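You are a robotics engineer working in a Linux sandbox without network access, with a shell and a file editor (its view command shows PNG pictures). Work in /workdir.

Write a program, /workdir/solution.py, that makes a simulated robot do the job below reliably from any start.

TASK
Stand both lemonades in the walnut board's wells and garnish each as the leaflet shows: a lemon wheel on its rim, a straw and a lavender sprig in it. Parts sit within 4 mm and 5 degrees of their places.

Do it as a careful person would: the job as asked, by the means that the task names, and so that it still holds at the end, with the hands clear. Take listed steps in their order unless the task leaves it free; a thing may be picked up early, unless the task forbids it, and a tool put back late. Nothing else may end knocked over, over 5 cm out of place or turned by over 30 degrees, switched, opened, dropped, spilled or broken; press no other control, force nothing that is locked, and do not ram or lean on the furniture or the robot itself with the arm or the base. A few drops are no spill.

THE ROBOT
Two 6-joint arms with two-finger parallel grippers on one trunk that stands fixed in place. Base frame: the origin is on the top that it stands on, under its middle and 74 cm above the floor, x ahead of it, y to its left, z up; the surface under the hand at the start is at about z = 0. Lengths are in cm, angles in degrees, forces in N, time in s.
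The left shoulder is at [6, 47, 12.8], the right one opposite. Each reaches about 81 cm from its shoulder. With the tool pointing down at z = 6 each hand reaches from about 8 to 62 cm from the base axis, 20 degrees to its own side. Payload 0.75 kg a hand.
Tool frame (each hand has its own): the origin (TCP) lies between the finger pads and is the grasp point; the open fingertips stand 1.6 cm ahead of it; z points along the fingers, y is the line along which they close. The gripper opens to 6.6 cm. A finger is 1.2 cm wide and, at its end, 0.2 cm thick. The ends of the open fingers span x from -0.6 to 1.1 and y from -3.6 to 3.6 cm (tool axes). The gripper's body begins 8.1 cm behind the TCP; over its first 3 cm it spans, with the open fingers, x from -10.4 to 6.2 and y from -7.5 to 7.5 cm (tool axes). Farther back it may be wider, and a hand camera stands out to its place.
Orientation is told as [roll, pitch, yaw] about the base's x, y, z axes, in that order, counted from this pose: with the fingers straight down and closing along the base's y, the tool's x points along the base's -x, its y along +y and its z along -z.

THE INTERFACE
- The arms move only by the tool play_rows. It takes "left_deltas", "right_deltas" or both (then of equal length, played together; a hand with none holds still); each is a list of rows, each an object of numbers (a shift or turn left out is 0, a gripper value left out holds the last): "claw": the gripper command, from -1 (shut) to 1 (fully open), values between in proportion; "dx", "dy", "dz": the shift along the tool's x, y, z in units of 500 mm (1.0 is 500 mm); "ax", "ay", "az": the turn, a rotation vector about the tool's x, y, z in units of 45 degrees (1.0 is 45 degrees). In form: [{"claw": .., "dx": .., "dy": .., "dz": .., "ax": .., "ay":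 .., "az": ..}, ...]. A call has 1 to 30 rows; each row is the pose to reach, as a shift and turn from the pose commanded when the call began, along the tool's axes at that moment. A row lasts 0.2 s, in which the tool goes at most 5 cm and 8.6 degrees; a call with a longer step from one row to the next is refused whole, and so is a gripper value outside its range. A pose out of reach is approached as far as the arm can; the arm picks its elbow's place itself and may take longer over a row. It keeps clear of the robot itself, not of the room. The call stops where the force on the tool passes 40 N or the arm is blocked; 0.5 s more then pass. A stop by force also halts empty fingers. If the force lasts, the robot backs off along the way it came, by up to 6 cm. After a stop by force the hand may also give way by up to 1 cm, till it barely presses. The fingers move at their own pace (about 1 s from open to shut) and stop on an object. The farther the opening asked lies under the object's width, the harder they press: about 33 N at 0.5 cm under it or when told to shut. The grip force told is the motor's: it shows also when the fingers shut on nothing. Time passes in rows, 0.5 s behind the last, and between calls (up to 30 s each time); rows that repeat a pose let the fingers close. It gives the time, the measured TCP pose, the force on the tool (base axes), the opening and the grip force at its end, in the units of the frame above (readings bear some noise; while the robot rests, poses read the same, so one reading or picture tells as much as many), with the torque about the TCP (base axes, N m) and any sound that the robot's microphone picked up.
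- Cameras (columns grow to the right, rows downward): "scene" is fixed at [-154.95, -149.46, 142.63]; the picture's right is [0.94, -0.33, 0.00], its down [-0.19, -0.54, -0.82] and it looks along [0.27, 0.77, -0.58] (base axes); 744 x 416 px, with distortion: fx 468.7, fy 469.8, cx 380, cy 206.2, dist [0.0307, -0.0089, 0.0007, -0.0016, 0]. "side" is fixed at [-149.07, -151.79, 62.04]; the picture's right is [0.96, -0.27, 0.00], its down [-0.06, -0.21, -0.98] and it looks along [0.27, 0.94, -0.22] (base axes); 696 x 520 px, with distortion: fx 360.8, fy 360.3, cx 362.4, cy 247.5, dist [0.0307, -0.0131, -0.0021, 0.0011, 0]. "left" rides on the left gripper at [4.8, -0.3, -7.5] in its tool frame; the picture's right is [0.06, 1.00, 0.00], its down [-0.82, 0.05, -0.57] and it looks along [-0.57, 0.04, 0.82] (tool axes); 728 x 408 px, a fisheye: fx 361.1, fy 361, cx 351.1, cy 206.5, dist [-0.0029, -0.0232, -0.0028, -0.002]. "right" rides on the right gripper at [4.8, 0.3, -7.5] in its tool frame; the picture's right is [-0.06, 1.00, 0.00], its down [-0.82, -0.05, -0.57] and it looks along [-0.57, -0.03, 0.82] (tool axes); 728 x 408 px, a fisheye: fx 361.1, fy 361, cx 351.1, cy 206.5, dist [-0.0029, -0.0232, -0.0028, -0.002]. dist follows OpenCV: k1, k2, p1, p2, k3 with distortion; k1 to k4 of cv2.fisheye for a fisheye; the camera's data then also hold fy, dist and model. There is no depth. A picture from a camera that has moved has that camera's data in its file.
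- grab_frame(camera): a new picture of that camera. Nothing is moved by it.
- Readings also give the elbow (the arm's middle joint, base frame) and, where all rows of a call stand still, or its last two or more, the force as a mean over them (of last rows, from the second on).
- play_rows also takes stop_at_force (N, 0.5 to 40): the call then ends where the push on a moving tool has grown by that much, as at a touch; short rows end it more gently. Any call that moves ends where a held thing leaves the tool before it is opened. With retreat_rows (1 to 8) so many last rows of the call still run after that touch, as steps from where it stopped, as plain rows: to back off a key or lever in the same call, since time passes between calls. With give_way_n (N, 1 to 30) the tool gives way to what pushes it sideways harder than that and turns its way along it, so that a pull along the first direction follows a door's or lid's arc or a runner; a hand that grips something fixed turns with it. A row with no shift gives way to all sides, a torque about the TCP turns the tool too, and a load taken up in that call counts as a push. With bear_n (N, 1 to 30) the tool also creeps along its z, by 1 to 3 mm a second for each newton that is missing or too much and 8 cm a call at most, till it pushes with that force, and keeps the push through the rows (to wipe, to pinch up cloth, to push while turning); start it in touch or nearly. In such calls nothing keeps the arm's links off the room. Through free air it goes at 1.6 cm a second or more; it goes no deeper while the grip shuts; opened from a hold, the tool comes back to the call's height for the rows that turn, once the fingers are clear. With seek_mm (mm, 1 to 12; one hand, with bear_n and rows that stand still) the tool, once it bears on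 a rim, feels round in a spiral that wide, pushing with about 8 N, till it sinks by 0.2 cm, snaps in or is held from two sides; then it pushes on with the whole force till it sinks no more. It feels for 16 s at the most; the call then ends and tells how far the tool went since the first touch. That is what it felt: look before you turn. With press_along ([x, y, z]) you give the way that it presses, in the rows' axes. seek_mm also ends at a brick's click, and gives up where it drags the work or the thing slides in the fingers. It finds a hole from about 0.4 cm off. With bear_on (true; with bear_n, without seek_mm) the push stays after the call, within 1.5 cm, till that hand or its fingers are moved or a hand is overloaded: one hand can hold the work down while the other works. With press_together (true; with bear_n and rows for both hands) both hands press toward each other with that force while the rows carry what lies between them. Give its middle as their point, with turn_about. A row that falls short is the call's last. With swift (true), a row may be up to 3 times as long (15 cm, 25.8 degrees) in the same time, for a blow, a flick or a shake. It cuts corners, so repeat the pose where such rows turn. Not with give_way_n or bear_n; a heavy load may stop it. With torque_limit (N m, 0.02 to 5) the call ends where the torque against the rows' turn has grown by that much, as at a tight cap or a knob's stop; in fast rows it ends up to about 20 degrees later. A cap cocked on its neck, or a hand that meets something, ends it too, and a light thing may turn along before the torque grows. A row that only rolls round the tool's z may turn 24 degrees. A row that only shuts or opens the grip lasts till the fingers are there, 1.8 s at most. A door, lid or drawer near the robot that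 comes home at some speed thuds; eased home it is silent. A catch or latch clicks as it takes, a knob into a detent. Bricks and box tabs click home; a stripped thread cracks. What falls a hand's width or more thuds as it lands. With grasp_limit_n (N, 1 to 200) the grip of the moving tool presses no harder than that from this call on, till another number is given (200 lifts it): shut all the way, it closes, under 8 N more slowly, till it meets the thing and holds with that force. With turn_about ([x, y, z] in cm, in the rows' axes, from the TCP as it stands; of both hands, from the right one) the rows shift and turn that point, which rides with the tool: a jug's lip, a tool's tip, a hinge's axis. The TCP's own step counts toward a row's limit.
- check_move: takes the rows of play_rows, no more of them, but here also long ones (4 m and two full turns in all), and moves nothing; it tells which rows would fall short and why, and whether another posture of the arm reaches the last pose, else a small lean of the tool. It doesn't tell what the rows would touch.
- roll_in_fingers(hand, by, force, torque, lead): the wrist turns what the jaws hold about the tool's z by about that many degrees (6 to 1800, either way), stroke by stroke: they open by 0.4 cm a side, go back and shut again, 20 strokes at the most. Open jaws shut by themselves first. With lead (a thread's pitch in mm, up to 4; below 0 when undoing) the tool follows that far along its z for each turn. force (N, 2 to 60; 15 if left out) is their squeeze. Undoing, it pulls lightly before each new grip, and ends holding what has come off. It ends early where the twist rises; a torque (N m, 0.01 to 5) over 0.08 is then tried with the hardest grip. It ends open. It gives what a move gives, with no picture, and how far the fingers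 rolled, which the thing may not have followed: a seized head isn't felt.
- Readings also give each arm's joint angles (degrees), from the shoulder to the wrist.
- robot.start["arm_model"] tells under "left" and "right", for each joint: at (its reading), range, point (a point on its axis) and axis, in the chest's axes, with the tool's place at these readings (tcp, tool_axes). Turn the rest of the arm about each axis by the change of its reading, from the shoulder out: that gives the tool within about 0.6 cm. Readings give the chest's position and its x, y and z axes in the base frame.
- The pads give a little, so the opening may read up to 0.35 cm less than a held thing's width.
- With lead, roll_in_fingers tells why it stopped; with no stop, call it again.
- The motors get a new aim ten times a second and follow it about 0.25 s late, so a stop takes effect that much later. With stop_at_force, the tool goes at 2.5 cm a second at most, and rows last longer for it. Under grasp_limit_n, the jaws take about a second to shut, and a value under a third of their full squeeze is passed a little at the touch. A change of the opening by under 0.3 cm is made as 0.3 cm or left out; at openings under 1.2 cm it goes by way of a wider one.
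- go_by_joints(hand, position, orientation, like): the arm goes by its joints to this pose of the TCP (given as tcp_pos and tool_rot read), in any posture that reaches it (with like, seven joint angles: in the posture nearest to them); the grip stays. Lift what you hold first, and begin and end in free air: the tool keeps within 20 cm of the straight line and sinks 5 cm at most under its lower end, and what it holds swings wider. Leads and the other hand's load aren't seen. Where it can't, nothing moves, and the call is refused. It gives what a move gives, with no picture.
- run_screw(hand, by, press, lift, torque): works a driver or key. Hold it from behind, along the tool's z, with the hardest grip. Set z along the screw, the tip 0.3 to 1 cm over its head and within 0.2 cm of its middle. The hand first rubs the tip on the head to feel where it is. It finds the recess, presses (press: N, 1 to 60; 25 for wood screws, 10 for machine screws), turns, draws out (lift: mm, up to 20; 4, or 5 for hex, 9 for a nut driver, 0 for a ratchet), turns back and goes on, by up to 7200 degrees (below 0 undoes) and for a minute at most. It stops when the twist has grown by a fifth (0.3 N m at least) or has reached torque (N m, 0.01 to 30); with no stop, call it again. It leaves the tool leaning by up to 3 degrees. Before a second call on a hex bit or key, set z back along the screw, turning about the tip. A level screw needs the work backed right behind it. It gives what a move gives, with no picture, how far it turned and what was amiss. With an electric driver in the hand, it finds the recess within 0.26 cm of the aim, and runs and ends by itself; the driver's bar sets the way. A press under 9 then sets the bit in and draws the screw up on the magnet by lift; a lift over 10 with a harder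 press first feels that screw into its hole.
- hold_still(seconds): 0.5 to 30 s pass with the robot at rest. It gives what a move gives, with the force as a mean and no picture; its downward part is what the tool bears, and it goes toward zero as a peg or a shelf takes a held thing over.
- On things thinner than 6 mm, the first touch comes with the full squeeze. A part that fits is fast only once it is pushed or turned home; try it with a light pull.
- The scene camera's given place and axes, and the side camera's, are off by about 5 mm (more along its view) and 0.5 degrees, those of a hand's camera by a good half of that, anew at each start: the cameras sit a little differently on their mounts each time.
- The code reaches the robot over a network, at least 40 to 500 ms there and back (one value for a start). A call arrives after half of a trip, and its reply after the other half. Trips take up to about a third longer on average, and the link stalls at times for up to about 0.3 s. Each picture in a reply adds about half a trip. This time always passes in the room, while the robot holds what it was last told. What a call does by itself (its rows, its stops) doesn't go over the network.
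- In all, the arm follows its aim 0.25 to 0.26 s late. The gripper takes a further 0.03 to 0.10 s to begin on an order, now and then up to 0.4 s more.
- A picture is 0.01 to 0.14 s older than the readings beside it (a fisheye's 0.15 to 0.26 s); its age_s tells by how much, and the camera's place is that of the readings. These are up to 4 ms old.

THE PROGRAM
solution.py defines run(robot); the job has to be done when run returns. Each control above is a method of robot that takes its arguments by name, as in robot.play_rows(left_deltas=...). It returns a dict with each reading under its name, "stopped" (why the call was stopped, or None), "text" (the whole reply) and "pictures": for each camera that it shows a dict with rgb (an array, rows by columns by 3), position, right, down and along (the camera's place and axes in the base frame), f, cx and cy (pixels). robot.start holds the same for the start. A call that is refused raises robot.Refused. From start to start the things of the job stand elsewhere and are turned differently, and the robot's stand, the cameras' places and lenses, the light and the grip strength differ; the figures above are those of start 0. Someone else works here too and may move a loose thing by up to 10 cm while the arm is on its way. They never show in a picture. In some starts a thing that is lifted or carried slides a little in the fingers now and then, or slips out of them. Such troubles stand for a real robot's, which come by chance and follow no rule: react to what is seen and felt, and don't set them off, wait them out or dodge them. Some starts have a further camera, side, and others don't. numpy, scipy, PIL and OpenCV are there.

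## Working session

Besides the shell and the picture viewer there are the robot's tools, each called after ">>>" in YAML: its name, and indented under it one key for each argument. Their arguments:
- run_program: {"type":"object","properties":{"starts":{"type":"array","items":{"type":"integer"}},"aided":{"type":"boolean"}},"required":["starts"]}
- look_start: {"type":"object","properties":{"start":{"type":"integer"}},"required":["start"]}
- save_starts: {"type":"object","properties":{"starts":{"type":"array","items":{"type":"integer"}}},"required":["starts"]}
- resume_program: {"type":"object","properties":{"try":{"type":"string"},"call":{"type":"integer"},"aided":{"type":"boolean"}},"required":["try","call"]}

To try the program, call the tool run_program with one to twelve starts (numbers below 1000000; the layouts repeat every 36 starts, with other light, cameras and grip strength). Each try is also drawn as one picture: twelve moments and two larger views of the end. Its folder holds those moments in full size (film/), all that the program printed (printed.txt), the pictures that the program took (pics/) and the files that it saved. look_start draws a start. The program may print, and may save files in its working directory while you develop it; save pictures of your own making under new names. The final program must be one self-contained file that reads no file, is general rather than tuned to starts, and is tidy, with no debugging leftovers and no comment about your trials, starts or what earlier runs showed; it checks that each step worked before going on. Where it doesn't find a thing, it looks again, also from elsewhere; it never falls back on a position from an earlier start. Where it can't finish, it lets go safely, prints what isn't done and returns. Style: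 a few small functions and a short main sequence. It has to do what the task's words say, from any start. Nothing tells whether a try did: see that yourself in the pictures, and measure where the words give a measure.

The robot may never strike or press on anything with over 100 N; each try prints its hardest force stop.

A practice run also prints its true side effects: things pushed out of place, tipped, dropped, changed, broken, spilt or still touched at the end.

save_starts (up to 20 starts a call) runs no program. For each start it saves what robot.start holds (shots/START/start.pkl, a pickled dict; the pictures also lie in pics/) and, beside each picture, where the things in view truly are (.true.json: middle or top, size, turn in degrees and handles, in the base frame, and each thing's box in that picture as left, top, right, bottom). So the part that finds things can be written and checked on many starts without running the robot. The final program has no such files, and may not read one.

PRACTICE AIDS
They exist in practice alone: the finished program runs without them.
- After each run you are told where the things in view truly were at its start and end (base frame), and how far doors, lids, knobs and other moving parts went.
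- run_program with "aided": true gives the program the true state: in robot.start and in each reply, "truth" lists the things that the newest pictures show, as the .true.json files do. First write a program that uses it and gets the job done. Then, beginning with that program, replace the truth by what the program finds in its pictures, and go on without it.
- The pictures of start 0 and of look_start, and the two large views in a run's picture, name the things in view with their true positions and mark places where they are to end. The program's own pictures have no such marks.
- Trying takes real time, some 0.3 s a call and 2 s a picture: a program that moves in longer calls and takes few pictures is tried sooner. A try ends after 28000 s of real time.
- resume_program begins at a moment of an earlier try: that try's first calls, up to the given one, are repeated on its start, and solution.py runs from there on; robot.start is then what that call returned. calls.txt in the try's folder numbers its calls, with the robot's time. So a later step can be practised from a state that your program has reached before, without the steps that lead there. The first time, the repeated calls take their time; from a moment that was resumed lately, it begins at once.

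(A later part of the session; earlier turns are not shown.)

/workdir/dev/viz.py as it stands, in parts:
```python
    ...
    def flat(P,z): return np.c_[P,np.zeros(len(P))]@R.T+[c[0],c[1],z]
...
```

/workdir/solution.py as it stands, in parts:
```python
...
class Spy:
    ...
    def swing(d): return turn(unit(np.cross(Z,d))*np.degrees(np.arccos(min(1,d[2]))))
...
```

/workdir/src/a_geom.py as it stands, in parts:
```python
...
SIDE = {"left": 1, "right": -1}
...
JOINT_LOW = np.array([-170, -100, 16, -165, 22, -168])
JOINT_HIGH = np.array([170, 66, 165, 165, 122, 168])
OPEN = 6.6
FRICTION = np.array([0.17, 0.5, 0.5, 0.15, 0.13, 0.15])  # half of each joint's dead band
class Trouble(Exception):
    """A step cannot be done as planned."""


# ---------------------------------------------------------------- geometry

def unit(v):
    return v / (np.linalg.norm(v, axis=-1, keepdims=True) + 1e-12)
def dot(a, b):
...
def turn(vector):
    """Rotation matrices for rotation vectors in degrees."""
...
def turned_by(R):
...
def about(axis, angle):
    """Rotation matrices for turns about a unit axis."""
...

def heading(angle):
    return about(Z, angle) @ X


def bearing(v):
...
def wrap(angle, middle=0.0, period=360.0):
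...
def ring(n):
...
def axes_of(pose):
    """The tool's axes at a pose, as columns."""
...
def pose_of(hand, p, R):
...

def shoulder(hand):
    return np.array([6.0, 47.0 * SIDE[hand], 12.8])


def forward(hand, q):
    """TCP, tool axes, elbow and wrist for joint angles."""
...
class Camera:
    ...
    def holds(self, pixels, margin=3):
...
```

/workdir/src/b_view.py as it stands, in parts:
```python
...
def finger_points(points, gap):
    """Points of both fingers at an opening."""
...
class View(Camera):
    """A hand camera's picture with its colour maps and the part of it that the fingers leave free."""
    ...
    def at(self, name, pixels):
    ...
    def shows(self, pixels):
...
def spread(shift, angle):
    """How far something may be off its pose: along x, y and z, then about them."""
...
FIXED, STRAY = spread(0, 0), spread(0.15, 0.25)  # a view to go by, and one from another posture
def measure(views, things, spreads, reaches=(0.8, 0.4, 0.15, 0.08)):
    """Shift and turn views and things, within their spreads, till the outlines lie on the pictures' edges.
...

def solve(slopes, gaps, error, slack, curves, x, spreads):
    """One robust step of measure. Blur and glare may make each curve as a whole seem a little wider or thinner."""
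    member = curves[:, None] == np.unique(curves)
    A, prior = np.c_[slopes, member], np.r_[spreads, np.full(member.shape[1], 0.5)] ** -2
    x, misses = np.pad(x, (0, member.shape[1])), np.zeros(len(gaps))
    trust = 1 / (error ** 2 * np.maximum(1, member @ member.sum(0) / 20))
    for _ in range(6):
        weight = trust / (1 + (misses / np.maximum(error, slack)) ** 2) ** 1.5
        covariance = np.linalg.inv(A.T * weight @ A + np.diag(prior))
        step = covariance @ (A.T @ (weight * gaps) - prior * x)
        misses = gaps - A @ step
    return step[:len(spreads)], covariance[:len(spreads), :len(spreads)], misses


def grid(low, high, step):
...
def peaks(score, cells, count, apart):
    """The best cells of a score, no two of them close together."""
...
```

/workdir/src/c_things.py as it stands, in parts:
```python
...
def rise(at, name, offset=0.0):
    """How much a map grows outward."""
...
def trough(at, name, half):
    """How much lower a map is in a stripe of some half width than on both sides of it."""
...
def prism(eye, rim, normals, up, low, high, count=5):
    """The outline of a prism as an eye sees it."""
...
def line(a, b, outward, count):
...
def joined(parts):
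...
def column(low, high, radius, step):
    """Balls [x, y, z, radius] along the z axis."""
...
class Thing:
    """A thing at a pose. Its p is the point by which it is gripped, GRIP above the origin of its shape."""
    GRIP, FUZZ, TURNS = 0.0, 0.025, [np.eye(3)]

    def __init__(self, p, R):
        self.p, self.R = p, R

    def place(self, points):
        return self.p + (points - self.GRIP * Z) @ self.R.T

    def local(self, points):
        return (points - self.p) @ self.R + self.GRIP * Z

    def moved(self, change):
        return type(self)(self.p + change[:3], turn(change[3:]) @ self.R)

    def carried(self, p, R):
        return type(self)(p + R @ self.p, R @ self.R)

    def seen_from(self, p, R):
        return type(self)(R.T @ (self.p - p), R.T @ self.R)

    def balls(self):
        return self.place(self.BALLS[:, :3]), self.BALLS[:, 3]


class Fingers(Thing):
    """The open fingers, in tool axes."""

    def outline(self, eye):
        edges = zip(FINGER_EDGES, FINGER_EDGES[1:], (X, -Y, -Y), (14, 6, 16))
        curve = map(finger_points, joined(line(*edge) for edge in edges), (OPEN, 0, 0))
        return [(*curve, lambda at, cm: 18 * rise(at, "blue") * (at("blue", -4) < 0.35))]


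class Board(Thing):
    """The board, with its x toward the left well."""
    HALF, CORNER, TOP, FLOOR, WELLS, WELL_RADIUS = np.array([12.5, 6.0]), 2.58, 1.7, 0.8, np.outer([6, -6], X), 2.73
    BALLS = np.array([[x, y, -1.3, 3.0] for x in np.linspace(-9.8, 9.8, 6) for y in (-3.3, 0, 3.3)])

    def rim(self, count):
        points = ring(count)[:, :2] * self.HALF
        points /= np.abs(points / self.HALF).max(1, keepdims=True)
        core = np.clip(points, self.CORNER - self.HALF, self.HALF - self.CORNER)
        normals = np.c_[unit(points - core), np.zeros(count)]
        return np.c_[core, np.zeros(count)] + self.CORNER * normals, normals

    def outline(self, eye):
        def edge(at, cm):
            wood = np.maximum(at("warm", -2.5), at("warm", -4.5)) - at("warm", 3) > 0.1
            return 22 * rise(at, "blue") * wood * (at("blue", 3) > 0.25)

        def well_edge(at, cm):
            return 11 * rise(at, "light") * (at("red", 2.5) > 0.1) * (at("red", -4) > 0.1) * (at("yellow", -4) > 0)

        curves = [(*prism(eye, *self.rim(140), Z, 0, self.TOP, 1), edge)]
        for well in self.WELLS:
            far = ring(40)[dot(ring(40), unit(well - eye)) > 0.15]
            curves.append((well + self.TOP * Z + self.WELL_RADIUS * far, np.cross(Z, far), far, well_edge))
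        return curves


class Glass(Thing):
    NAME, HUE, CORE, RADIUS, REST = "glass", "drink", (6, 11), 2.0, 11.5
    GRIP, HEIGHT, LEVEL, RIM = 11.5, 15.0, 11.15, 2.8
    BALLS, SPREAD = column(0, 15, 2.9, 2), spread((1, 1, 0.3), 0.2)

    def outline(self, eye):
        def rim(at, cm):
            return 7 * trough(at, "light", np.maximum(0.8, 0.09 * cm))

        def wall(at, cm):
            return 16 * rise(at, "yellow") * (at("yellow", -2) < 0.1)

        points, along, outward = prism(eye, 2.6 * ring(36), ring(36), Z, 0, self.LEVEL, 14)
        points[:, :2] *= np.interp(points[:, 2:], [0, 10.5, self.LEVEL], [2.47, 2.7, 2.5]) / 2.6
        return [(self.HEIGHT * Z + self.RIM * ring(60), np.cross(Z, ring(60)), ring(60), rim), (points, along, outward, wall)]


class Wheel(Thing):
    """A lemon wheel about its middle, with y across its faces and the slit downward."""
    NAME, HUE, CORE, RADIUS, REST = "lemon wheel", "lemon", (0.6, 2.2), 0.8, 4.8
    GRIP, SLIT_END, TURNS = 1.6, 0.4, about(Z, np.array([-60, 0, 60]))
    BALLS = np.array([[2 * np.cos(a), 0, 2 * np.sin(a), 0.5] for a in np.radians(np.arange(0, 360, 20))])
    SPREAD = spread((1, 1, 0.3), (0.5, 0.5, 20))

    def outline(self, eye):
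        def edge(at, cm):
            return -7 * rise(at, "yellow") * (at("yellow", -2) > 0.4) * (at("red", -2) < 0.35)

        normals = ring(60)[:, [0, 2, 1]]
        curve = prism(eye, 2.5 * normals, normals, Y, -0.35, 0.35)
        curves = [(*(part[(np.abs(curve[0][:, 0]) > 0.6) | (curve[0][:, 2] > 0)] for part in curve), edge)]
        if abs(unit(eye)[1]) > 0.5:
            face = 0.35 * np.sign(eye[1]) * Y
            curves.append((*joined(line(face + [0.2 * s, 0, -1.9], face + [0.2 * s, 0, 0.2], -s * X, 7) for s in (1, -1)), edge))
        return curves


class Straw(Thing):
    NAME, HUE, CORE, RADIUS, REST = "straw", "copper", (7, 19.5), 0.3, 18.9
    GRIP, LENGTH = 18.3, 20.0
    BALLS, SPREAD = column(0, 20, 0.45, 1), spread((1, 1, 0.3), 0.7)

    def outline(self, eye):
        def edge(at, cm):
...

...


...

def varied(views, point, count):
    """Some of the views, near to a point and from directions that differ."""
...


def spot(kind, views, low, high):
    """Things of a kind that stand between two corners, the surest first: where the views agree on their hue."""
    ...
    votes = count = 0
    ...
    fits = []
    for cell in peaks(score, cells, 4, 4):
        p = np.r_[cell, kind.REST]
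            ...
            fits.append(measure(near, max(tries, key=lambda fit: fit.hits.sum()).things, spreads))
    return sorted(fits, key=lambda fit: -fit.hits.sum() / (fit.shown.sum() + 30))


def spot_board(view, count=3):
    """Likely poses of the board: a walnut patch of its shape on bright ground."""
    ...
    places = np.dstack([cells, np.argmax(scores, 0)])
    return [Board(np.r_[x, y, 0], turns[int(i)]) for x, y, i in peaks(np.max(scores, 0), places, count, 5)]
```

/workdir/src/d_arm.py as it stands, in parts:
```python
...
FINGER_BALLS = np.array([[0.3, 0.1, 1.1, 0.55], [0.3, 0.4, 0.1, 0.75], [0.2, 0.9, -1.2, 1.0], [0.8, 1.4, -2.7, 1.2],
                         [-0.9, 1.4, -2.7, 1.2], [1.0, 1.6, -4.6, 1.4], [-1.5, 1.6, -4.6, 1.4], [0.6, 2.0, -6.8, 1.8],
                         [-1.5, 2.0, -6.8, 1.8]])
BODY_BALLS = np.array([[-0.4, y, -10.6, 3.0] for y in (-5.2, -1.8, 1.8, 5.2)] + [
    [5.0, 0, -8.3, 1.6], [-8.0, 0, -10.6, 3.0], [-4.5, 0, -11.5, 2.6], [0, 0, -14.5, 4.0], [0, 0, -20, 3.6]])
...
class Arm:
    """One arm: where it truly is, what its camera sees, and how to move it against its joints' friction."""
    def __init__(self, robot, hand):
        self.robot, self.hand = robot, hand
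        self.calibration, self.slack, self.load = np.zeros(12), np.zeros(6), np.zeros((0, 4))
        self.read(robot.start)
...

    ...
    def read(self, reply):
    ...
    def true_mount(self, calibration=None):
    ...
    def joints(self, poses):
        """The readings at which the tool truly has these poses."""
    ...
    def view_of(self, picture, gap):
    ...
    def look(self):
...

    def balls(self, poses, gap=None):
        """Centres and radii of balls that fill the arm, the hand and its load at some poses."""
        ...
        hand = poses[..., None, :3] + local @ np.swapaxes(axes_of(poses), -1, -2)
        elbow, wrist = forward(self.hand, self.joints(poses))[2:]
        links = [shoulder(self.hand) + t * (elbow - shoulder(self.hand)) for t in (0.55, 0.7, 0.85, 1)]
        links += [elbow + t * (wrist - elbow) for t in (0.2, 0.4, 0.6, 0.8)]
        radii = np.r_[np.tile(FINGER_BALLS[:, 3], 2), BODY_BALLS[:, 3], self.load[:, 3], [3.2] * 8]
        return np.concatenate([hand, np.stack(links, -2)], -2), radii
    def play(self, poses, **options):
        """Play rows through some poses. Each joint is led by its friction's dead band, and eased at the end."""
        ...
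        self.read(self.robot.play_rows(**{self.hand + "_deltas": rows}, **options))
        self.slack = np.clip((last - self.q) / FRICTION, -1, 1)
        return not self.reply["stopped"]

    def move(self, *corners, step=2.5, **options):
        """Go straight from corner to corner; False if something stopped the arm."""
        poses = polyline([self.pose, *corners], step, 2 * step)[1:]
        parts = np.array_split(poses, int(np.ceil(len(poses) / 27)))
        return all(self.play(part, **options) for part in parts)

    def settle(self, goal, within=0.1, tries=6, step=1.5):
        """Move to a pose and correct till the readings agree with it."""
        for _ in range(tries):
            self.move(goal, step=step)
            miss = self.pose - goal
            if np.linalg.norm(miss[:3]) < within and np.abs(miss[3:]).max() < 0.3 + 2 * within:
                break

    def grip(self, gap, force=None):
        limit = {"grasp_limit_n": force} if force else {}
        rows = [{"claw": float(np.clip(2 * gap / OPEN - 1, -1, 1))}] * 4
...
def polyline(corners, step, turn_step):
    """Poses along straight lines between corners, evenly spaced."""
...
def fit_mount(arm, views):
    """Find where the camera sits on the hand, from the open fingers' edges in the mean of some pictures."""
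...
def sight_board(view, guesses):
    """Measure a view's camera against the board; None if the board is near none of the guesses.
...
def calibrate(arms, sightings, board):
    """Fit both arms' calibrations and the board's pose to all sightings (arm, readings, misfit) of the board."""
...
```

View /tmp/s.png

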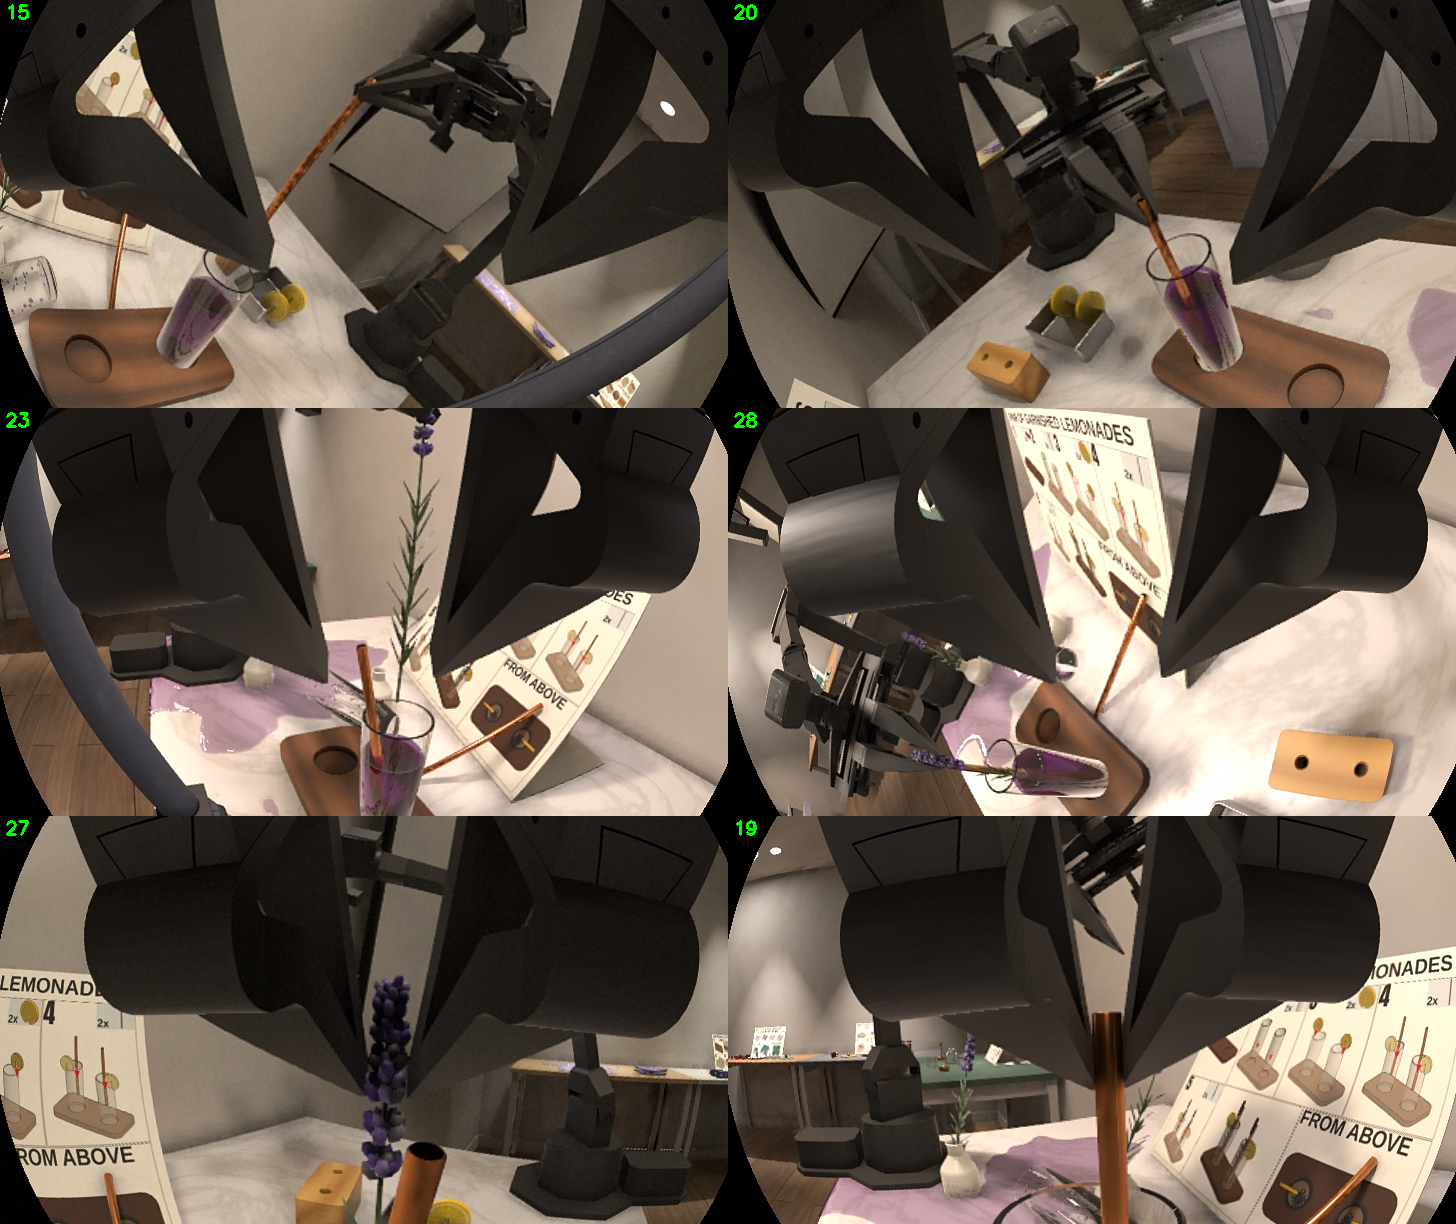

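```bash
cd /workdir; git add -A src dev >/dev/null 2>&1; git -c user.name=me -c user.email=me@x commit -qm "before pipeline" ; 
python3 - <<'E'
import re
s=open('src/c_things.py').read()
s=s.replace('''    """A thing at a pose. Its p is the point by which it is gripped, GRIP above the origin of its shape."""
    GRIP, FUZZ, TURNS = 0.0, 0.025, [np.eye(3)]
''','''    """A thing at a pose. Its p is the point by which it is gripped, GRIP above the origin of its shape.

    To find it: its HUE shows over the heights CORE, with RADIUS; at the start p is REST high, it is turned
    like one of TURNS and known to within SPREAD. A picture of it should show its MARKS. BALLS fill it.
    To take it: the HAND leans by one of PITCHES, comes from one of SPINS, squeezes with FORCE to one of the
    GAPS and lifts it by LIFT. To set it: SEAT is the place of its origin (outward, back, up) from the middle
    of a glass's foot; it halts at STAGES off that place, and is let go DROP above it.
    """
    GRIP, FUZZ, TURNS, SPINS = 0.0, 0.025, [np.eye(3)], np.arange(0, 360, 6)
''')
s=s.replace('''        return self.place(self.BALLS[:, :3]), self.BALLS[:, 3]

''','''        return self.place(self.BALLS[:, :3]), self.BALLS[:, 3]

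    def stand(self):
        """What it stands in at the start, as [x, y, radius, bottom, top]."""
        return np.r_[self.p[:2], 0, 0, 0]

    def slumped(self, glass):
        """Other poses in which it may come to rest at a glass."""
        return []

''')
s=s.replace('''for y in (-3.3, 0, 3.3)])
''','''for y in (-3.3, 0, 3.3)])
    MARKS = np.array([[x, y, 1.7] for x in (-12, 0, 12) for y in (-5.5, 5.5)])
''')
s=s.replace('''    BALLS, SPREAD = column(0, 15, 2.9, 2), spread((1, 1, 0.3), 0.2)
''','''    BALLS, SPREAD = column(0, 15, 2.9, 2), spread((1, 1, 0.3), 0.2)
    MARKS = np.vstack([np.outer([0.5, 7], Z), 2.8 * ring(4) + 15 * Z])
    HAND, PITCHES, FORCE, GAPS, LIFT = "left", (30, 22, 38, 46), 30, (5.1, 6.0), 3.0
    SEAT, STAGES, DROP = (0, 0, 0), [(0, 0, 3.2), (0, 0, 1.2), (0, 0, 0.35)], -0.1
''')
s=s.replace('''"lemon", (0.6, 2.2), 0.8, 4.8
    GRIP, SLIT_END, TURNS = 1.6, 0.4, about(Z, np.array([-60, 0, 60]))''','''"lemon", (0.6, 2.2), 0.8, 4.9
    GRIP, TURNS, SPINS = 1.7, about(Z, np.array([-60, 0, 60])), np.array([0, 180])''')
s=s.replace('''    SPREAD = spread((1, 1, 0.3), (0.5, 0.5, 20))
''','''    SPREAD, MARKS = spread((1, 1, 0.3), (0.5, 0.5, 20)), np.array([[2.4, 0, 0], [-2.4, 0, 0], [0, 0, -2], [0, 0, 0]])
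    HAND, PITCHES, FORCE, GAPS, LIFT = "right", (35, 28, 42, 20, 50, 10), 5, (0.35, 0.9), 4.5
    SEAT, STAGES, DROP = (2.8, 0, 14.6), [(0, 0, 5), (0, 0, 3.3), (0, 0, 0.5)], -0.05

    def stand(self):
        return np.r_[(self.p + 3.3 * self.R[:, 0] * np.sign(self.R[0, 0]))[:2], 4.8, 0, 3.6]
''')
a=s.index('class Straw(Thing)');b=s.index('def varied')
s=s[:a]+'''class Stick(Thing):
    PITCHES, DROP = (55, 48, 62, 40), 0.2

    def sunk(self):
        """How much of its length is hidden in the drink, or in what it stands in."""
        foot = self.place(0 * Z)[2]
        return np.clip(((12.2 if foot > 1.4 else 7) - foot) / self.R[2, 2], 0, 12)

    def slumped(self, glass):
        foot = self.place(0 * Z)
        axes = unit(glass.place(2.3 * ring(12) + glass.HEIGHT * Z) - foot)
        return [type(self)(foot + self.GRIP * axis, swing(self.R[:, 2], axis) @ self.R) for axis in axes]


class Straw(Stick):
    NAME, HUE, CORE, RADIUS, REST = "straw", "copper", (7, 19.5), 0.3, 18.9
    GRIP, LENGTH = 18.3, 20.0
    BALLS, SPREAD, MARKS = column(0, 20, 0.45, 1), spread((1, 1, 0.3), 0.7), np.outer([0, 4, 8, 11, 14, 16.5], Z)
    HAND, FORCE, GAPS, LIFT = "right", 12, (0.45, 1.0), 6.5
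    SEAT, STAGES = (-0.6, 0.8, 1.2), [(-1.5, 2, 16.5), (0, 0, 15), (0, 0, 1)]

    def stand(self):
        return np.r_[self.p[:2], 4, 0, 5]

    def outline(self, eye):
        def edge(at, cm):
            return -8 * rise(at, "warm") * (at("red", -np.maximum(1.5, 0.15 * cm)) > 0.22)

        return [(*prism(eye, 0.4 * ring(16), ring(16), Z, self.sunk(), self.LENGTH, 40), edge)]


class Sprig(Stick):
    NAME, HUE, CORE, RADIUS, REST = "lavender sprig", "bloom", (20.3, 21.9), 0.4, 20.5
    GRIP, LENGTH, FUZZ = 21.6, 23.0, 0.08
    TURNS = about(Z, np.arange(0, 360, 60)) @ about(Y, 23)
    BALLS, SPREAD = np.vstack([column(0, 17.7, 0.3, 1), column(17.7, 23, 0.6, 1)]), spread((1, 1, 0.3), (3, 3, 25))
    MARKS = np.outer([0, 3, 7, 11, 15, 18], Z)
    HAND, FORCE, GAPS, LIFT = "left", 3, (0.7, 1.4), 9.5
    SEAT, STAGES = (-0.6, -0.8, 1.25), [(-1.5, -2, 16.5), (0, 0, 15), (0, 0, 1)]

    def stand(self):
        return np.r_[self.place(4.9 * Z)[:2], 2.8, 0, 7]

    def outline(self, eye):
        def head(at, cm):
            inside = np.mean([at("yellow", d * cm) for d in (-0.4, -0.2, 0, 0.2, 0.4)], 0)
            return 9 * (np.minimum(at("yellow", -0.75 * cm), at("yellow", 0.75 * cm)) - inside) * (inside < -0.08)

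        def stem(at, cm):
            core = np.mean([at("leaf", d * cm) for d in (-0.24, -0.12, -0.06, 0, 0, 0.06, 0.12, 0.24)], 0)
            return 5 * core * (1 - np.minimum(at("leaf", -1.2 * cm), at("leaf", 1.2 * cm))) * (
                1 + np.clip(trough(at, "light", np.maximum(0.8, 0.12 * cm)), 0, 0.3))

        def end(at, cm):
            return 7 * (at("yellow", 0.25 * cm) - at("yellow", -0.25 * cm)) * (at("yellow", -0.25 * cm) < -0.1)

        side = unit(np.cross(Z, eye))
        ends = joined(line(z * Z - 0.3 * side, z * Z + 0.3 * side, s * Z, 3) for z, s in ((17.7, -1), (22.8, 1)))
        return [(*line(17.8 * Z, 22.6 * Z, side, 20), head), (*line(self.sunk() * Z, 17.6 * Z, side, 44), stem), (*ends, end)]


'''+s[b:]
s=s.replace('''    return sorted(fits, key=lambda fit: -fit.hits.sum() / (fit.shown.sum() + 30))''','''    return sorted(fits, key=quality, reverse=True)''').replace("peaks(score, cells, 4, 4)","peaks(score, cells, 6, 4)")
open('src/c_things.py','w').write(s)

s=open('src/b_view.py').read()
s=s.replace('''def solve(slopes''','''def quality(fit, thing=0, views=slice(None)):
    """About the share of a thing's outline that a measurement found in some of its views."""
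    return fit.hits[views, thing].sum() / (fit.shown[views, thing].sum() + 30)


def solve(slopes''')
open('src/b_view.py','w').write(s)

s=open('src/a_geom.py').read()
s=s.replace('''def heading(angle):''','''def swing(a, b):
    """The least turn from one unit vector to another."""
    return turn(unit(np.cross(a, b)) * angle_between(a, b))


def angle_between(a, b):
    return np.degrees(np.arctan2(np.linalg.norm(np.cross(a, b), axis=-1), dot(a, b)))


def heading(angle):''')
s=s.replace('''def shoulder(hand):''','''def shifted(poses, by):
    return poses + np.concatenate([by, 0 * by], -1)


def backed(poses, distance):
    """Poses drawn back along the fingers."""
    return shifted(poses, -distance * axes_of(poses)[..., 2])


def shoulder(hand):''')
open('src/a_geom.py','w').write(s)

s=open('src/d_arm.py').read()
s=s.replace('''        self.calibration, self.slack, self.load = np.zeros(12), np.zeros(6), np.zeros((0, 4))''','''        self.calibration, self.slack = np.zeros(12), np.zeros(6)
        self.held = None  # in tool axes''')
a=s.index('    def balls(self, poses');b=s.index('        elbow, wrist = forward(self.hand, self.joints(poses))')
s=s[:a]+'''    def balls(self, poses, empty=False):
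        """Centres and radii of balls that fill the arm, the hand and its load (or the open hand) at some poses."""
        load, sizes = self.held.balls() if self.held and not empty else (np.zeros((0, 3)), [])
        local = np.vstack([finger_points(FINGER_BALLS[:, :3], OPEN if empty else self.gap), BODY_BALLS[:, :3], load])
        hand = poses[..., None, :3] + local @ np.swapaxes(axes_of(poses), -1, -2)
'''+s[b:]
s=s.replace("self.load[:, 3], [3.2] * 8]","sizes, [3.2] * 8]")
s=s.replace('''        self.slack = np.clip((last - self.q) / FRICTION, -1, 1)
        return not self.reply["stopped"]
''','''        self.slack = np.clip((last - self.q) / FRICTION, -1, 1)
        if self.held and self.gap < self.held.GAPS[0]:
            name, self.held = self.held.NAME, None
            raise Missing(f"the {name} has slipped out of the fingers")
        if self.reply["stopped"]:
            raise Trouble(f"the {self.hand} arm was stopped: {self.reply['stopped']}")
''')
a=s.index('    def move(self');b=s.index('    def grip(self')
s=s[:a]+'''    def move(self, *corners, step=2.5, **options):
        """Go straight from corner to corner."""
        poses = polyline([self.pose, *corners], step, 2 * step)[1:]
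        for part in np.array_split(poses, int(np.ceil(len(poses) / 27))):
            self.play(part, **options)

    def settle(self, goal, within=0.1, lean=0.5, tries=6, step=1.0):
        """Move to a pose and correct till the readings agree with it."""
        for _ in range(tries):
            self.move(goal, step=step)
            p, R = self.tool
            miss = turned_by(R @ axes_of(goal).T)
            if np.linalg.norm(p - goal[:3]) < within and np.hypot(*miss[:2]) < lean and abs(miss[2]) < 0.8:
                break

'''+s[b:]
open('src/d_arm.py','w').write(s)
s=open('src/a_geom.py').read()
s=s.replace('''    """A step cannot be done as planned."""
''','''    """A step cannot be done as planned."""


class Missing(Trouble):
    """A thing is not where it ought to be."""
''')
open('src/a_geom.py','w').write(s)
E
cat > src/e_plan.py <<'E'


# ---------------------------------------------------------------- planning
# An obstacle is a set of upright cylinders, one a row: [x, y, radius, bottom, top].

TABLE = np.array([[0, 0, 300, -50, 0.0]])
MAST = np.array([[0, 0, 5.2, 0, 11], [0, 0, 2.6, 0, 90]])
ARM_BASES = np.array([[6, 47, 6, 0, 16.0], [6, -47, 6, 0, 16.0]])
LEAFLET_ZONE = np.array([[131 + 0.7 * z, 0, 100, 0, z + 3] for z in range(0, 25, 4)])
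UNSURVEYED = np.array([[0, 0, 300, 0, 23.0]])
EFFORT = np.array([1, 1, 1, 0.15, 0.15, 0.15])  # weights of a pose's parts in the length of a way
RANDOM = np.random.default_rng(1)


def as_obstacle(centres, radii):
    centres, radii = centres.reshape(-1, 3), np.broadcast_to(radii, centres.shape[:-1]).ravel()
    return np.c_[centres[:, :2], radii, centres[:, 2] - radii, centres[:, 2] + radii]


def distance_to(obstacle, points, far=8.0):
    """How far each point is from an obstacle, up to far; below 0 inside it."""
    flat, (ox, oy, radius, bottom, top) = points.reshape(-1, 3), obstacle.T
    low, high = np.min([ox - radius, oy - radius, bottom], 1) - far, np.max([ox + radius, oy + radius, top], 1) + far
    near = np.flatnonzero(np.all([(flat[:, i] > low[i]) & (flat[:, i] < high[i]) for i in range(3)], 0))
    x, y, z = flat[near].T.astype(np.float32, order="C")
    least, distances = np.full(len(near), far, np.float32), np.full(len(flat), far, np.float32)
    for ox, oy, radius, bottom, top in obstacle.tolist():
        side, over = np.sqrt((x - ox) ** 2 + (y - oy) ** 2) - radius, np.maximum(bottom - z, z - top)
        corner = np.sqrt(np.maximum(side, 0) ** 2 + np.maximum(over, 0) ** 2)
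        least = np.minimum(least, corner + np.minimum(np.maximum(side, over), 0))
    distances[near] = least
    return distances.reshape(points.shape[:-1])


def clearance(arm, poses, obstacles, empty=False):
    """How far the arm stays from each obstacle (last axis) at some poses."""
    centres, radii = arm.balls(poses, empty)
    return np.stack([np.min(distance_to(obstacle, centres) - radii, -1) for obstacle in obstacles], -1)


def joint_room(arm, poses):
    """Degrees to the nearest joint limit."""
    q = arm.joints(poses)
    return np.minimum(q - JOINT_LOW, JOINT_HIGH - q).min(-1)


def effort(a, b):
    return np.linalg.norm((a - b) * EFFORT, axis=-1)


def route(arm, goal, obstacles, wish=3.0):
    """Corners of a clear way to the goal, or None. A load leans no more on the way than at its ends."""
    start = arm.pose
    ends = clearance(arm, np.array([start, goal]), obstacles)
    room = min(0, *joint_room(arm, np.array([start, goal]))) - 1.5

    def cost(paths):
        run = np.pad(np.cumsum(effort(paths[:, 1:], paths[:, :-1]), 1), ((0, 0), (1, 0)))[..., None]
        allowed = np.minimum(wish, np.minimum(ends[0] + 0.15 * run, ends[1] + 0.15 * (run[:, -1:] - run)))
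        clear = clearance(arm, paths, obstacles)
        strain = np.maximum(room - joint_room(arm, paths), 0).max(1)
        strain += np.abs(np.diff(arm.joints(paths), axis=1)).max((1, 2)) > 90
        tight = np.maximum(allowed - clear, 0).max(2)
        safe = (strain == 0) & np.all(clear > np.minimum(allowed - 0.25, 1.2), (1, 2))
        return run[:, -1, 0] + 30 * tight.max(1) ** 2 + 60 * np.mean(tight, 1) + 20 * strain + 100 * ~safe, safe

    price, safe = cost(polyline([start, goal], 1, 3)[None])
    if safe[0] and price[0] < effort(start, goal) + 3:
        return [goal]
    stray = np.array([6, 6, 5, 25, 10, 8]) * ([1, 1, 1, 1, 0, 0] if arm.held else 1)
    for attempt in range(3):
        lifted = np.linspace(start, goal, 3) + np.multiply.outer([0, 4, 8, 13, 18], [0, 0, 1, 0, 0, 0])[:, None]
        elite = np.vstack([lifted, np.linspace(start, goal, 5)[None, 1:4]])
        for scale in np.geomspace(1 + attempt / 2, 0.12, 9):
            noise = RANDOM.normal(size=(100, 3, 6)) * (RANDOM.random((100, 3, 1)) < 0.6)
            vias = np.vstack([elite, elite[RANDOM.integers(len(elite), size=100)] + noise * stray * scale])
            corners = np.concatenate([np.tile(start, (len(vias), 1, 1)), vias, np.tile(goal, (len(vias), 1, 1))], 1)
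            paths = np.linspace(corners[:, :-1], corners[:, 1:], 8, endpoint=False, axis=2).reshape(len(vias), -1, 6)
            elite = vias[np.argsort(cost(np.concatenate([paths, corners[:, -1:]], 1))[0])[:10]]
        for vias in elite:
            if cost(polyline([start, *vias, goal], 0.8, 3)[None])[1][0]:
                return [*vias, goal]
    return None


def travel(arm, goals, obstacles):
    """Go to the first of some poses to which there is a clear way, and tell which it was."""
    for i, goal in enumerate(goals):
        corners = route(arm, goal, obstacles)
        if corners:
            arm.move(*corners, step=2.0 if arm.held else 3.0)
            return i
    raise Trouble(f"the {arm.hand} arm has no clear way to where it is needed")


def travel_to_best(arm, poses, scores, obstacles):
    best = np.argsort(-scores)[:4]
    return best[travel(arm, poses[best], obstacles)]


def vantages(arm, points, distance, obstacles, screens, count=20000):
    """The present pose and random ones, if clear, from which the hand's camera looks toward some points.

    Gives the poses, the camera's places, and which of the points each one shows.
    """
    eye = View(arm.picture, (np.zeros(3), np.eye(3)), arm.true_mount(), arm.gap)
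    angles = RANDOM.uniform([-175, -35, -60], [175, 65, 60], (count, 3)) + [-65 * SIDE[arm.hand], 0, 0]
    rays = eye.rays(RANDOM.uniform([0.25, 0.1], [0.75, 0.8], (count, 2)) * eye.size)
    target = eye.p + rays * RANDOM.uniform(*distance, (count, 1))
    offsets = np.einsum("nij,nj->ni", axes_of(np.pad(angles, ((0, 0), (3, 0)))), target)
    poses = np.vstack([arm.pose, np.c_[points.mean(0) - offsets, angles]])
    poses = poses[joint_room(arm, poses) > 2]
    poses = poses[clearance(arm, poses, obstacles).min(-1) > 2.5]
    pixels = eye.pixels((points - poses[:, None, :3]) @ axes_of(poses))
    seen = eye.holds(pixels, 14) & eye.shows(pixels)
    keep = np.argsort(-seen.sum(1), kind="stable")[:900]
    poses, seen = poses[keep], seen[keep]
    eyes = poses[:, :3] + axes_of(poses) @ eye.p
    sights = np.linspace(eyes[:, None], points + 4 * unit(eyes[:, None] - points), 16)
    for screen in screens:
        seen &= distance_to(screen, sights, 0.1).min(0) > 0
    if not seen.any():
        raise Trouble(f"the {arm.hand} hand has nowhere to look from")
    return poses, eyes, seen
E
cat > src/f_cell.py <<'E'


# ---------------------------------------------------------------- the work place

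LEFT_WELL, RIGHT_WELL = 0, 1
REGIONS = {"left": ((-14, -12), (46, 48)), "right": ((-14, -48), (48, 12))}  # where each hand's things may stand


class Cell:
    """Both arms and all that is known about the things on the table."""

    def __init__(self, robot):
        self.arms = {hand: Arm(robot, hand) for hand in SIDE}
        self.board, self.stock, self.stands = None, [], []
        self.placed = {}  # by kind and well

    def other(self, arm):
        return next(other for other in self.arms.values() if other is not arm)

    def screens(self, arm, *ignored):
        """What may stand in the line of sight of an arm's camera."""
        other, things = self.other(arm), [self.board, *self.stock, *self.placed.values()]
        balls = [other.balls(other.pose)] + [thing.balls() for thing in things if thing and thing not in ignored]
        return [MAST, *self.stands, *(as_obstacle(*each) for each in balls)]

    def obstacles(self, arm, *ignored):
        return [TABLE, ARM_BASES, LEAFLET_ZONE, *self.screens(arm, *ignored)]

    def park(self, arm):
        """Take a hand up and to its own side."""
        side = SIDE[arm.hand]
        travel(arm, [np.array([19, 38 * side, z, -50 * side, 10, 0.0]) for z in (33, 38)], self.obstacles(arm))

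    def offset(self, well, parts):
        """A shift given as (outward, back, up) at a well."""
        return self.board.R @ (np.array(parts) * [np.sign(Board.WELLS[well, 0]), -1, 1])

    def seat(self, kind, well):
        """A thing of a kind in its place."""
        foot = self.board.place(Board.WELLS[well]) if kind is Glass else self.placed[Glass, well].place(0 * Z)
        return kind(np.r_[foot[:2], Board.FLOOR + kind.GRIP] + self.offset(well, kind.SEAT), self.board.R)


def first_sighting(cell, arm):
    """Look for the board from one high place after another."""
    side = SIDE[arm.hand]
    for pose in ([19, 26, 31, -88, -5, 0], [24, 22, 30, -80, -8, 0], [15, 24, 31, -95, -5, 0], [16, 34, 34, -85, 0, 0]):
        travel(arm, [np.array(pose, float) * [1, side, 1, side, 1, 1]], cell.obstacles(arm) + [UNSURVEYED])
        view = arm.look()
        sighting = sight_board(view, spot_board(view))
        if sighting:
            return view, sighting
    raise Trouble("the board is not to be seen")


def calibrate_arm(cell, arm, sightings, count=9):
    """Photograph the board from postures that differ as much as can be, and fit the arm's errors to that."""
    view, sighting = first_sighting(cell, arm)
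    views = []
    for _ in range(2 * count):
        views.append(view)
        if sighting:
            sightings.append((arm, view.q, sighting[1]))
            fit_mount(arm, views)
            cell.board = calibrate(list(cell.arms.values()), sightings, cell.board or sighting[0])
        if sum(owner is arm for owner, _, _ in sightings) >= count:
            return views
        obstacles = cell.obstacles(arm) + [UNSURVEYED]
        poses, _, seen = vantages(arm, cell.board.place(Board.MARKS), (36, 52), obstacles, cell.screens(arm))
        novelty = np.linalg.norm((arm.joints(poses)[:, None] - [v.q for v in views]) * [2, 1.5, 1, 1, 1, 0.4], axis=-1)
        travel_to_best(arm, poses, novelty.min(1) - 0.3 * effort(arm.pose, poses) + 100 * seen.sum(1), obstacles)
        view = arm.look()
        sighting = sight_board(view, [cell.board] + spot_board(view, 1))
    raise Trouble("the board was seen too seldom to calibrate the arm")


def get_ready(cell):
    """Raise both hands, calibrate both arms and find the things."""
    for arm in cell.arms.values():
        back = 6 * unit((shoulder(arm.hand) - arm.pose[:3])[:2])
        arm.move(np.r_[arm.pose[:2] + back, 30.5, arm.pose[3:]])
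        cell.park(arm)
    sightings, taken = [], []
    for arm in cell.arms.values():
        taken += [(arm, view.picture, view.gap) for view in calibrate_arm(cell, arm, sightings)]
        cell.park(arm)
    views = [arm.view_of(picture, gap) for arm, picture, gap in taken]
    for arm in cell.arms.values():
        survey(cell, arm, views)
        cell.park(arm)


def look_round(cell, arm, views):
    """Take a picture, from above all things, of that part of the arm's side which the views show least."""
    cells = grid(*REGIONS[arm.hand], 5)[1:-1, 1:-1].reshape(-1, 2)
    points = np.c_[cells, RANDOM.uniform(5, 20, len(cells))]
    count = sum(view.shows(view.pixels(points)) * (np.linalg.norm(points - view.p, axis=1) < 50) for view in views)
    obstacles = cell.obstacles(arm) + [UNSURVEYED]
    poses, eyes, seen = vantages(arm, points, (25, 45), obstacles, [], 8000)
    fresh = np.min([np.linalg.norm(eyes - view.p, axis=1) for view in views] + [np.full(len(eyes), 15)], 0)
    travel_to_best(arm, poses, (seen / (1 + count) ** 2).sum(1) * fresh / (60 + effort(arm.pose, poses)), obstacles)
    return arm.look()


def find_stock(cell, kind, views):
    """The things of a kind that wait to be placed, as far as the views show them; and whether these are all."""
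    known = [thing for thing in cell.placed.values() if type(thing) is kind]
    found = []
    for fit in spot(kind, views, *REGIONS[kind.HAND]):
        thing = fit.things[0]
        if quality(fit) > 0.3 and all(np.linalg.norm((thing.p - other.p)[:2]) > 3 for other in known + found):
            found.append(thing)
    return found[:2 - len(known)], len(known + found) >= 2


def survey(cell, arm, views=()):
    """Find the things on an arm's side, with as many new pictures as it takes."""
    views, kinds = list(views), [kind for kind in (Glass, Wheel, Straw, Sprig) if kind.HAND == arm.hand]
    for count in range(1, 11):
        views.append(look_round(cell, arm, views))
        if count >= 3:
            found, complete = zip(*(find_stock(cell, kind, views) for kind in kinds))
            if all(complete):
                break
    cell.stock = [thing for thing in cell.stock if thing.HAND != arm.hand] + sum(found, [])
    cell.stands += [thing.stand()[None] for thing in sum(found, [])]
E
cat > src/g_steps.py <<'E'


# ---------------------------------------------------------------- taking and setting things

PINCH = np.array([0.35, 0, 1.05])  # where the fingers hold a thing, in tool axes
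LOOSE, WATCHING = spread(0.6, 3), spread(0.35, 0.6)  # a thing that may have moved; a view that others correct


def hand_pose(arm, held, p, R):
    """The tool's pose at which a held thing has its grip point at p and the axes R."""
    axes = R @ held.R.T
    return pose_of(arm.hand, p - axes @ held.p, axes)


def stance(arm, held, thing, lift, obstacles):
    """From which side the open hand best has hold of a thing: how badly that goes, and the thing turned to suit."""
    R = thing.R @ about(Z, thing.SPINS)
    poses = hand_pose(arm, held, thing.p, R)
    sweep = np.array([backed(poses, back) for back in (0, 2, 5, 9)] +
                     [shifted(poses, share * lift * thing.R[:, 2]) for share in (0.3, 0.6, 1)])
    clear, room = clearance(arm, sweep, obstacles, empty=True).min(0), joint_room(arm, sweep).min(0)
    cost = np.sum(np.maximum(3 - clear, 0) ** 2, -1) + 0.02 * np.maximum(15 - room, 0) ** 2
    cost += 1e-4 * np.sum(arm.joints(poses)[:, 3::2] ** 2, -1) + 100 * (clear.min(-1) < 0) + 100 * (room < 1)
    return cost.min(), type(thing)(thing.p, R[np.argmin(cost)])


def look_twice(cell, arm, things, keep_off=()):
    """Two pictures of some things, from near by and from directions that differ."""
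    marks = [thing.place(thing.MARKS) for thing in things]
    marks = [points[points[:, 2] > thing.place(thing.sunk() * Z)[2] - 0.1] if isinstance(thing, Stick) else points
             for thing, points in zip(things, marks)]
    obstacles, middle = cell.obstacles(arm) + list(keep_off), np.vstack(marks).mean(0)
    poses, eyes, seen = vantages(arm, np.vstack(marks), (16, 36), obstacles, cell.screens(arm))
    shares = [part.mean(1) for part in np.split(seen, np.cumsum([len(points) for points in marks])[:-1], 1)]
    sights = eyes - middle
    worth = np.prod(shares, 0) / np.linalg.norm(sights, axis=1) / (1 + ((angle_between(sights, Z) - 62) / 30) ** 2)
    level = unit(sights * [1, 1, 0])
    scores = np.outer(worth, worth) * np.abs(np.cross(level[:, None], level)[..., 2])
    scores /= 150 + effort(arm.pose, poses)[:, None] + effort(poses[:, None], poses)
    first = travel_to_best(arm, poses, scores.max(1), obstacles)
    views = [arm.look()]
    travel_to_best(arm, poses, scores[first], obstacles)
    return [arm.look()] + views


def sight(views, thing, prior):
    """Measure a thing as the newest view has it, which comes first."""
    fit = measure(views, [thing], [FIXED] + [STRAY] * (len(views) - 1) + [prior], (1.5, 0.8, 0.4, 0.15, 0.08))
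    if quality(fit) < 0.2 or quality(fit, views=0) < 0.12:
        raise Missing(f"the {thing.NAME} is not where it was")
    return fit.things[0]


def pick(cell, arm, kind, well):
    """Take a thing for a well: the one that sits badly there, else the handiest one in stock."""
    def grasp(thing, pitch):
        held = kind(PINCH, axes_of(np.array([0, 0, 0, 0, pitch, 0.0])).T)
        cost, turned = stance(arm, held, thing, lift, cell.obstacles(arm, *thing_was))
        cost += stance(arm, held, cell.seat(kind, well), kind.STAGES[0][2], cell.obstacles(arm, *thing_was))[0]
        return cost + 0.05 * abs(pitch - kind.PITCHES[0]), held, turned

    again = cell.placed.get((kind, well))
    lift, prior = (kind.STAGES[0][2], LOOSE) if again else (kind.LIFT, kind.SPREAD)
    choice = [again] if again else [thing for thing in cell.stock if type(thing) is kind]
    if not choice:
        raise Missing(f"no {kind.NAME} is to be seen")
    options = []
    for thing in choice:
        thing_was = [thing]
        options.append((min(grasp(thing, pitch)[0] for pitch in kind.PITCHES), thing))
    thing_was = [min(options, key=lambda option: option[0])[1]]
    arm.grip(OPEN)
    views = look_twice(cell, arm, thing_was)
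    thing = sight(views, thing_was[0], prior)
    cost, held, thing = min((grasp(thing, pitch) for pitch in kind.PITCHES), key=lambda option: option[0])
    if cost > 100:
        raise Trouble(f"there is no room to take the {kind.NAME}")
    start = backed(hand_pose(arm, held, thing.p, thing.R), 9)
    travel(arm, [start], cell.obstacles(arm))
    try:
        for back in (4.5, 2, 0):
            views.insert(0, arm.look())
            thing = sight(views, thing, prior)
            arm.settle(backed(hand_pose(arm, held, thing.p, thing.R), back), 0.12 if back == 0 else 0.25)
        arm.grip(0, kind.FORCE)
        if not kind.GAPS[0] < arm.gap < kind.GAPS[1]:
            raise Missing(f"the fingers have missed the {kind.NAME}")
    except Trouble:
        arm.grip(OPEN)
        arm.move(start, step=1)
        raise
    arm.held = held
    cell.placed.pop((kind, well), None)
    cell.stock = [other for other in cell.stock if other not in thing_was]
    arm.move(shifted(arm.pose, lift * thing.R[:, 2]), step=0.6)


def compare(cell, well, views, guesses, prior):
    """Measure a thing, from the best of some guesses, together with the board and what is in place at a well."""
    keys = [key for key in cell.placed if key[1] == well]
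    others = [cell.board] + [cell.placed[key] for key in keys]
    spreads = [WATCHING] * len(views) + [prior, FIXED] + [spread((0.2, 0.2, 0.05), 2 * (kind is Wheel)) for kind, _ in keys]
    if len(guesses) > 1:
        views = measure(views, others, spreads[:len(views)] + spreads[len(views) + 1:]).views
        fits = [measure(views, [guess], [FIXED] * len(views) + [prior], (1.2, 0.6, 0.3, 0.15)) for guess in guesses]
        guesses = max(fits, key=quality).things
    fit = measure(views, guesses + others, spreads, (1.5, 0.8, 0.4, 0.15, 0.08))
    if quality(fit) < 0.2 or quality(fit, 2 if keys else 1) < 0.15:
        raise Trouble(f"the {guesses[0].NAME} is not clearly seen at its place")
    cell.placed.update(zip(keys, fit.things[2:]))
    return fit.things[0]


def misfit(cell, thing, well):
    """How far a thing is off its place, in cm and in degrees."""
    seat = cell.seat(type(thing), well)
    angle = angle_between(thing.R[:, 2], Z)
    if isinstance(thing, Wheel):
        angle = np.hypot(angle, wrap(bearing(thing.R[:, 0]) - bearing(seat.R[:, 0]), 0, 180))
    middle = thing.BALLS[:, :3].mean(0)
    return np.linalg.norm(thing.place(middle) - seat.place(middle)), angle


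def place(cell, arm, well):
    """Bring the held thing to its place stage by stage, watched by the other hand, and let go of it there."""
    def pose_at(stage):
        return hand_pose(arm, arm.held, cell.seat(kind, well).p + cell.offset(well, stage), axes)

    def watch():
        thing = arm.held.carried(*arm.tool)
        way = np.vstack([np.linspace(arm.pose, pose_at(0 * Z), 4), [backed(pose_at(0 * Z), 8)]])
        base = cell.board if kind is Glass else cell.placed[Glass, well]
        views = look_twice(cell, watcher, [thing, base], [as_obstacle(*arm.balls(way, empty=True))])
        thing = compare(cell, well, views + [arm.look()], [thing], LOOSE)
        arm.held = thing.seen_from(*arm.tool)
        return thing

    kind, watcher = type(arm.held), cell.other(arm)
    axes = stance(arm, arm.held, cell.seat(kind, well), kind.STAGES[0][2], cell.obstacles(arm))[1].R
    travel(arm, [pose_at(kind.STAGES[0])], cell.obstacles(arm))
    for stage, then in zip(kind.STAGES, kind.STAGES[1:]):
        arm.settle(pose_at(stage), 0.1)
        watch()
        arm.settle(pose_at((*then[:2], stage[2])), 0.07)
    arm.settle(pose_at(kind.STAGES[-1]), 0.07, step=0.5)
    if kind.DROP > 0:
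        watch()
        arm.settle(pose_at(kind.DROP * Z), 0.1, 0.15 if kind is Sprig else 0.4, 20, 0.3)
        thing = arm.held.carried(*arm.tool)
    else:
        arm.move(pose_at(kind.DROP * Z), step=0.15)
        thing = watch()
        if misfit(cell, thing, well)[0] > 0.35:
            arm.move(shifted(arm.pose, kind.STAGES[0][2] * Z), step=0.5)
            raise Trouble(f"the {kind.NAME} did not go into its place")
    arm.held = None
    arm.grip(OPEN)
    cell.placed[kind, well] = thing
    arm.move(backed(arm.pose, 8), step=0.8)


def sits_well(cell, arm, kind, well):
    """Measure a thing that has been set, and tell whether it is in its place."""
    thing = cell.placed[kind, well]
    base = cell.board if kind is Glass else cell.placed[Glass, well]
    views = look_twice(cell, cell.other(arm), [thing, base]) + [arm.look()]
    del cell.placed[kind, well]
    try:
        thing = compare(cell, well, views, [thing] + thing.slumped(base), LOOSE)
    finally:
        cell.placed[kind, well] = thing
    distance, angle = misfit(cell, thing, well)
    if distance > 0.35 or angle > 3.5:
        return False
    if kind is not Wheel:
        cell.placed[kind, well] = kind(np.r_[thing.p[:2], cell.seat(kind, well).p[2]], np.eye(3))
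    return True


def add(cell, kind, well, tries=5):
    """Set one part, and try again till it sits well."""
    arm = cell.arms[kind.HAND]
    for _ in range(tries):
        try:
            if not arm.held:
                cell.park(cell.other(arm))
                pick(cell, arm, kind, well)
            place(cell, arm, well)
            if sits_well(cell, arm, kind, well):
                return True
        except Missing as trouble:
            print(trouble)
            survey(cell, arm)
        except Trouble as trouble:
            print(trouble)
    return False
E
cat > src/z_main.py <<'E'


# ---------------------------------------------------------------- the job

# In the leaflet's order; each arm serves the well that is farther from it first.
PARTS = [(Glass, RIGHT_WELL), (Glass, LEFT_WELL), (Wheel, LEFT_WELL), (Wheel, RIGHT_WELL),
         (Straw, LEFT_WELL), (Straw, RIGHT_WELL), (Sprig, RIGHT_WELL), (Sprig, LEFT_WELL)]


def work(cell):
    get_ready(cell)
    for kind, well in PARTS:
        if not add(cell, kind, well):
            print("not done:", kind.NAME, well)
            if cell.arms[kind.HAND].held or kind is Glass:
                return
    for arm in cell.arms.values():
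        cell.park(arm)


def run(robot):
    work(Cell(robot))
E
python3 - <<'E'
s=open('/workdir/src/c_things.py').read()
s=s.replace('''    return [Board(np.r_[x, y, 0], turns[int(i)])''','''    return [Board(np.r_[x, y, 0], turns[int(i)])''')
print(s[s.index('def spot_board'):])
E
```

```text
def spot_board(view, count=3):
    """Likely poses of the board: a walnut patch of its shape on bright ground."""
    cells = grid((-10, -45), (50, 45), 0.5)
    pixels = view.pixels(np.dstack([cells, np.full(cells.shape[:2], 1.2)]))
    wood, shown = view.at("walnut", pixels), view.shows(pixels)
    bright = (view.at("blue", pixels) > 0.4) * (view.at("red", pixels) < 0.1)
    scores, turns = [], about(Z, np.arange(0, 180, 6))
    for R in turns:
        local = np.abs(grid((-17, -17), (17.1, 17.1), 0.5) @ R[:2, :2])
        inner, outer = (np.all(local < Board.HALF + margin, -1) * 1.0 for margin in (0, 3))
        scores.append(sum(cv2.filter2D(image * shown, -1, kernel, borderType=cv2.BORDER_CONSTANT) for image, kernel in
                          ((wood - 0.3 - 0.5 * bright, inner), (0.3 * bright - wood, outer - inner))))
    places = np.dstack([cells, np.argmax(scores, 0)])
    return [Board(np.r_[x, y, 0], turns[int(i)]) for x, y, i in peaks(np.max(scores, 0), places, count, 5)]
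bash: git: command not found
```

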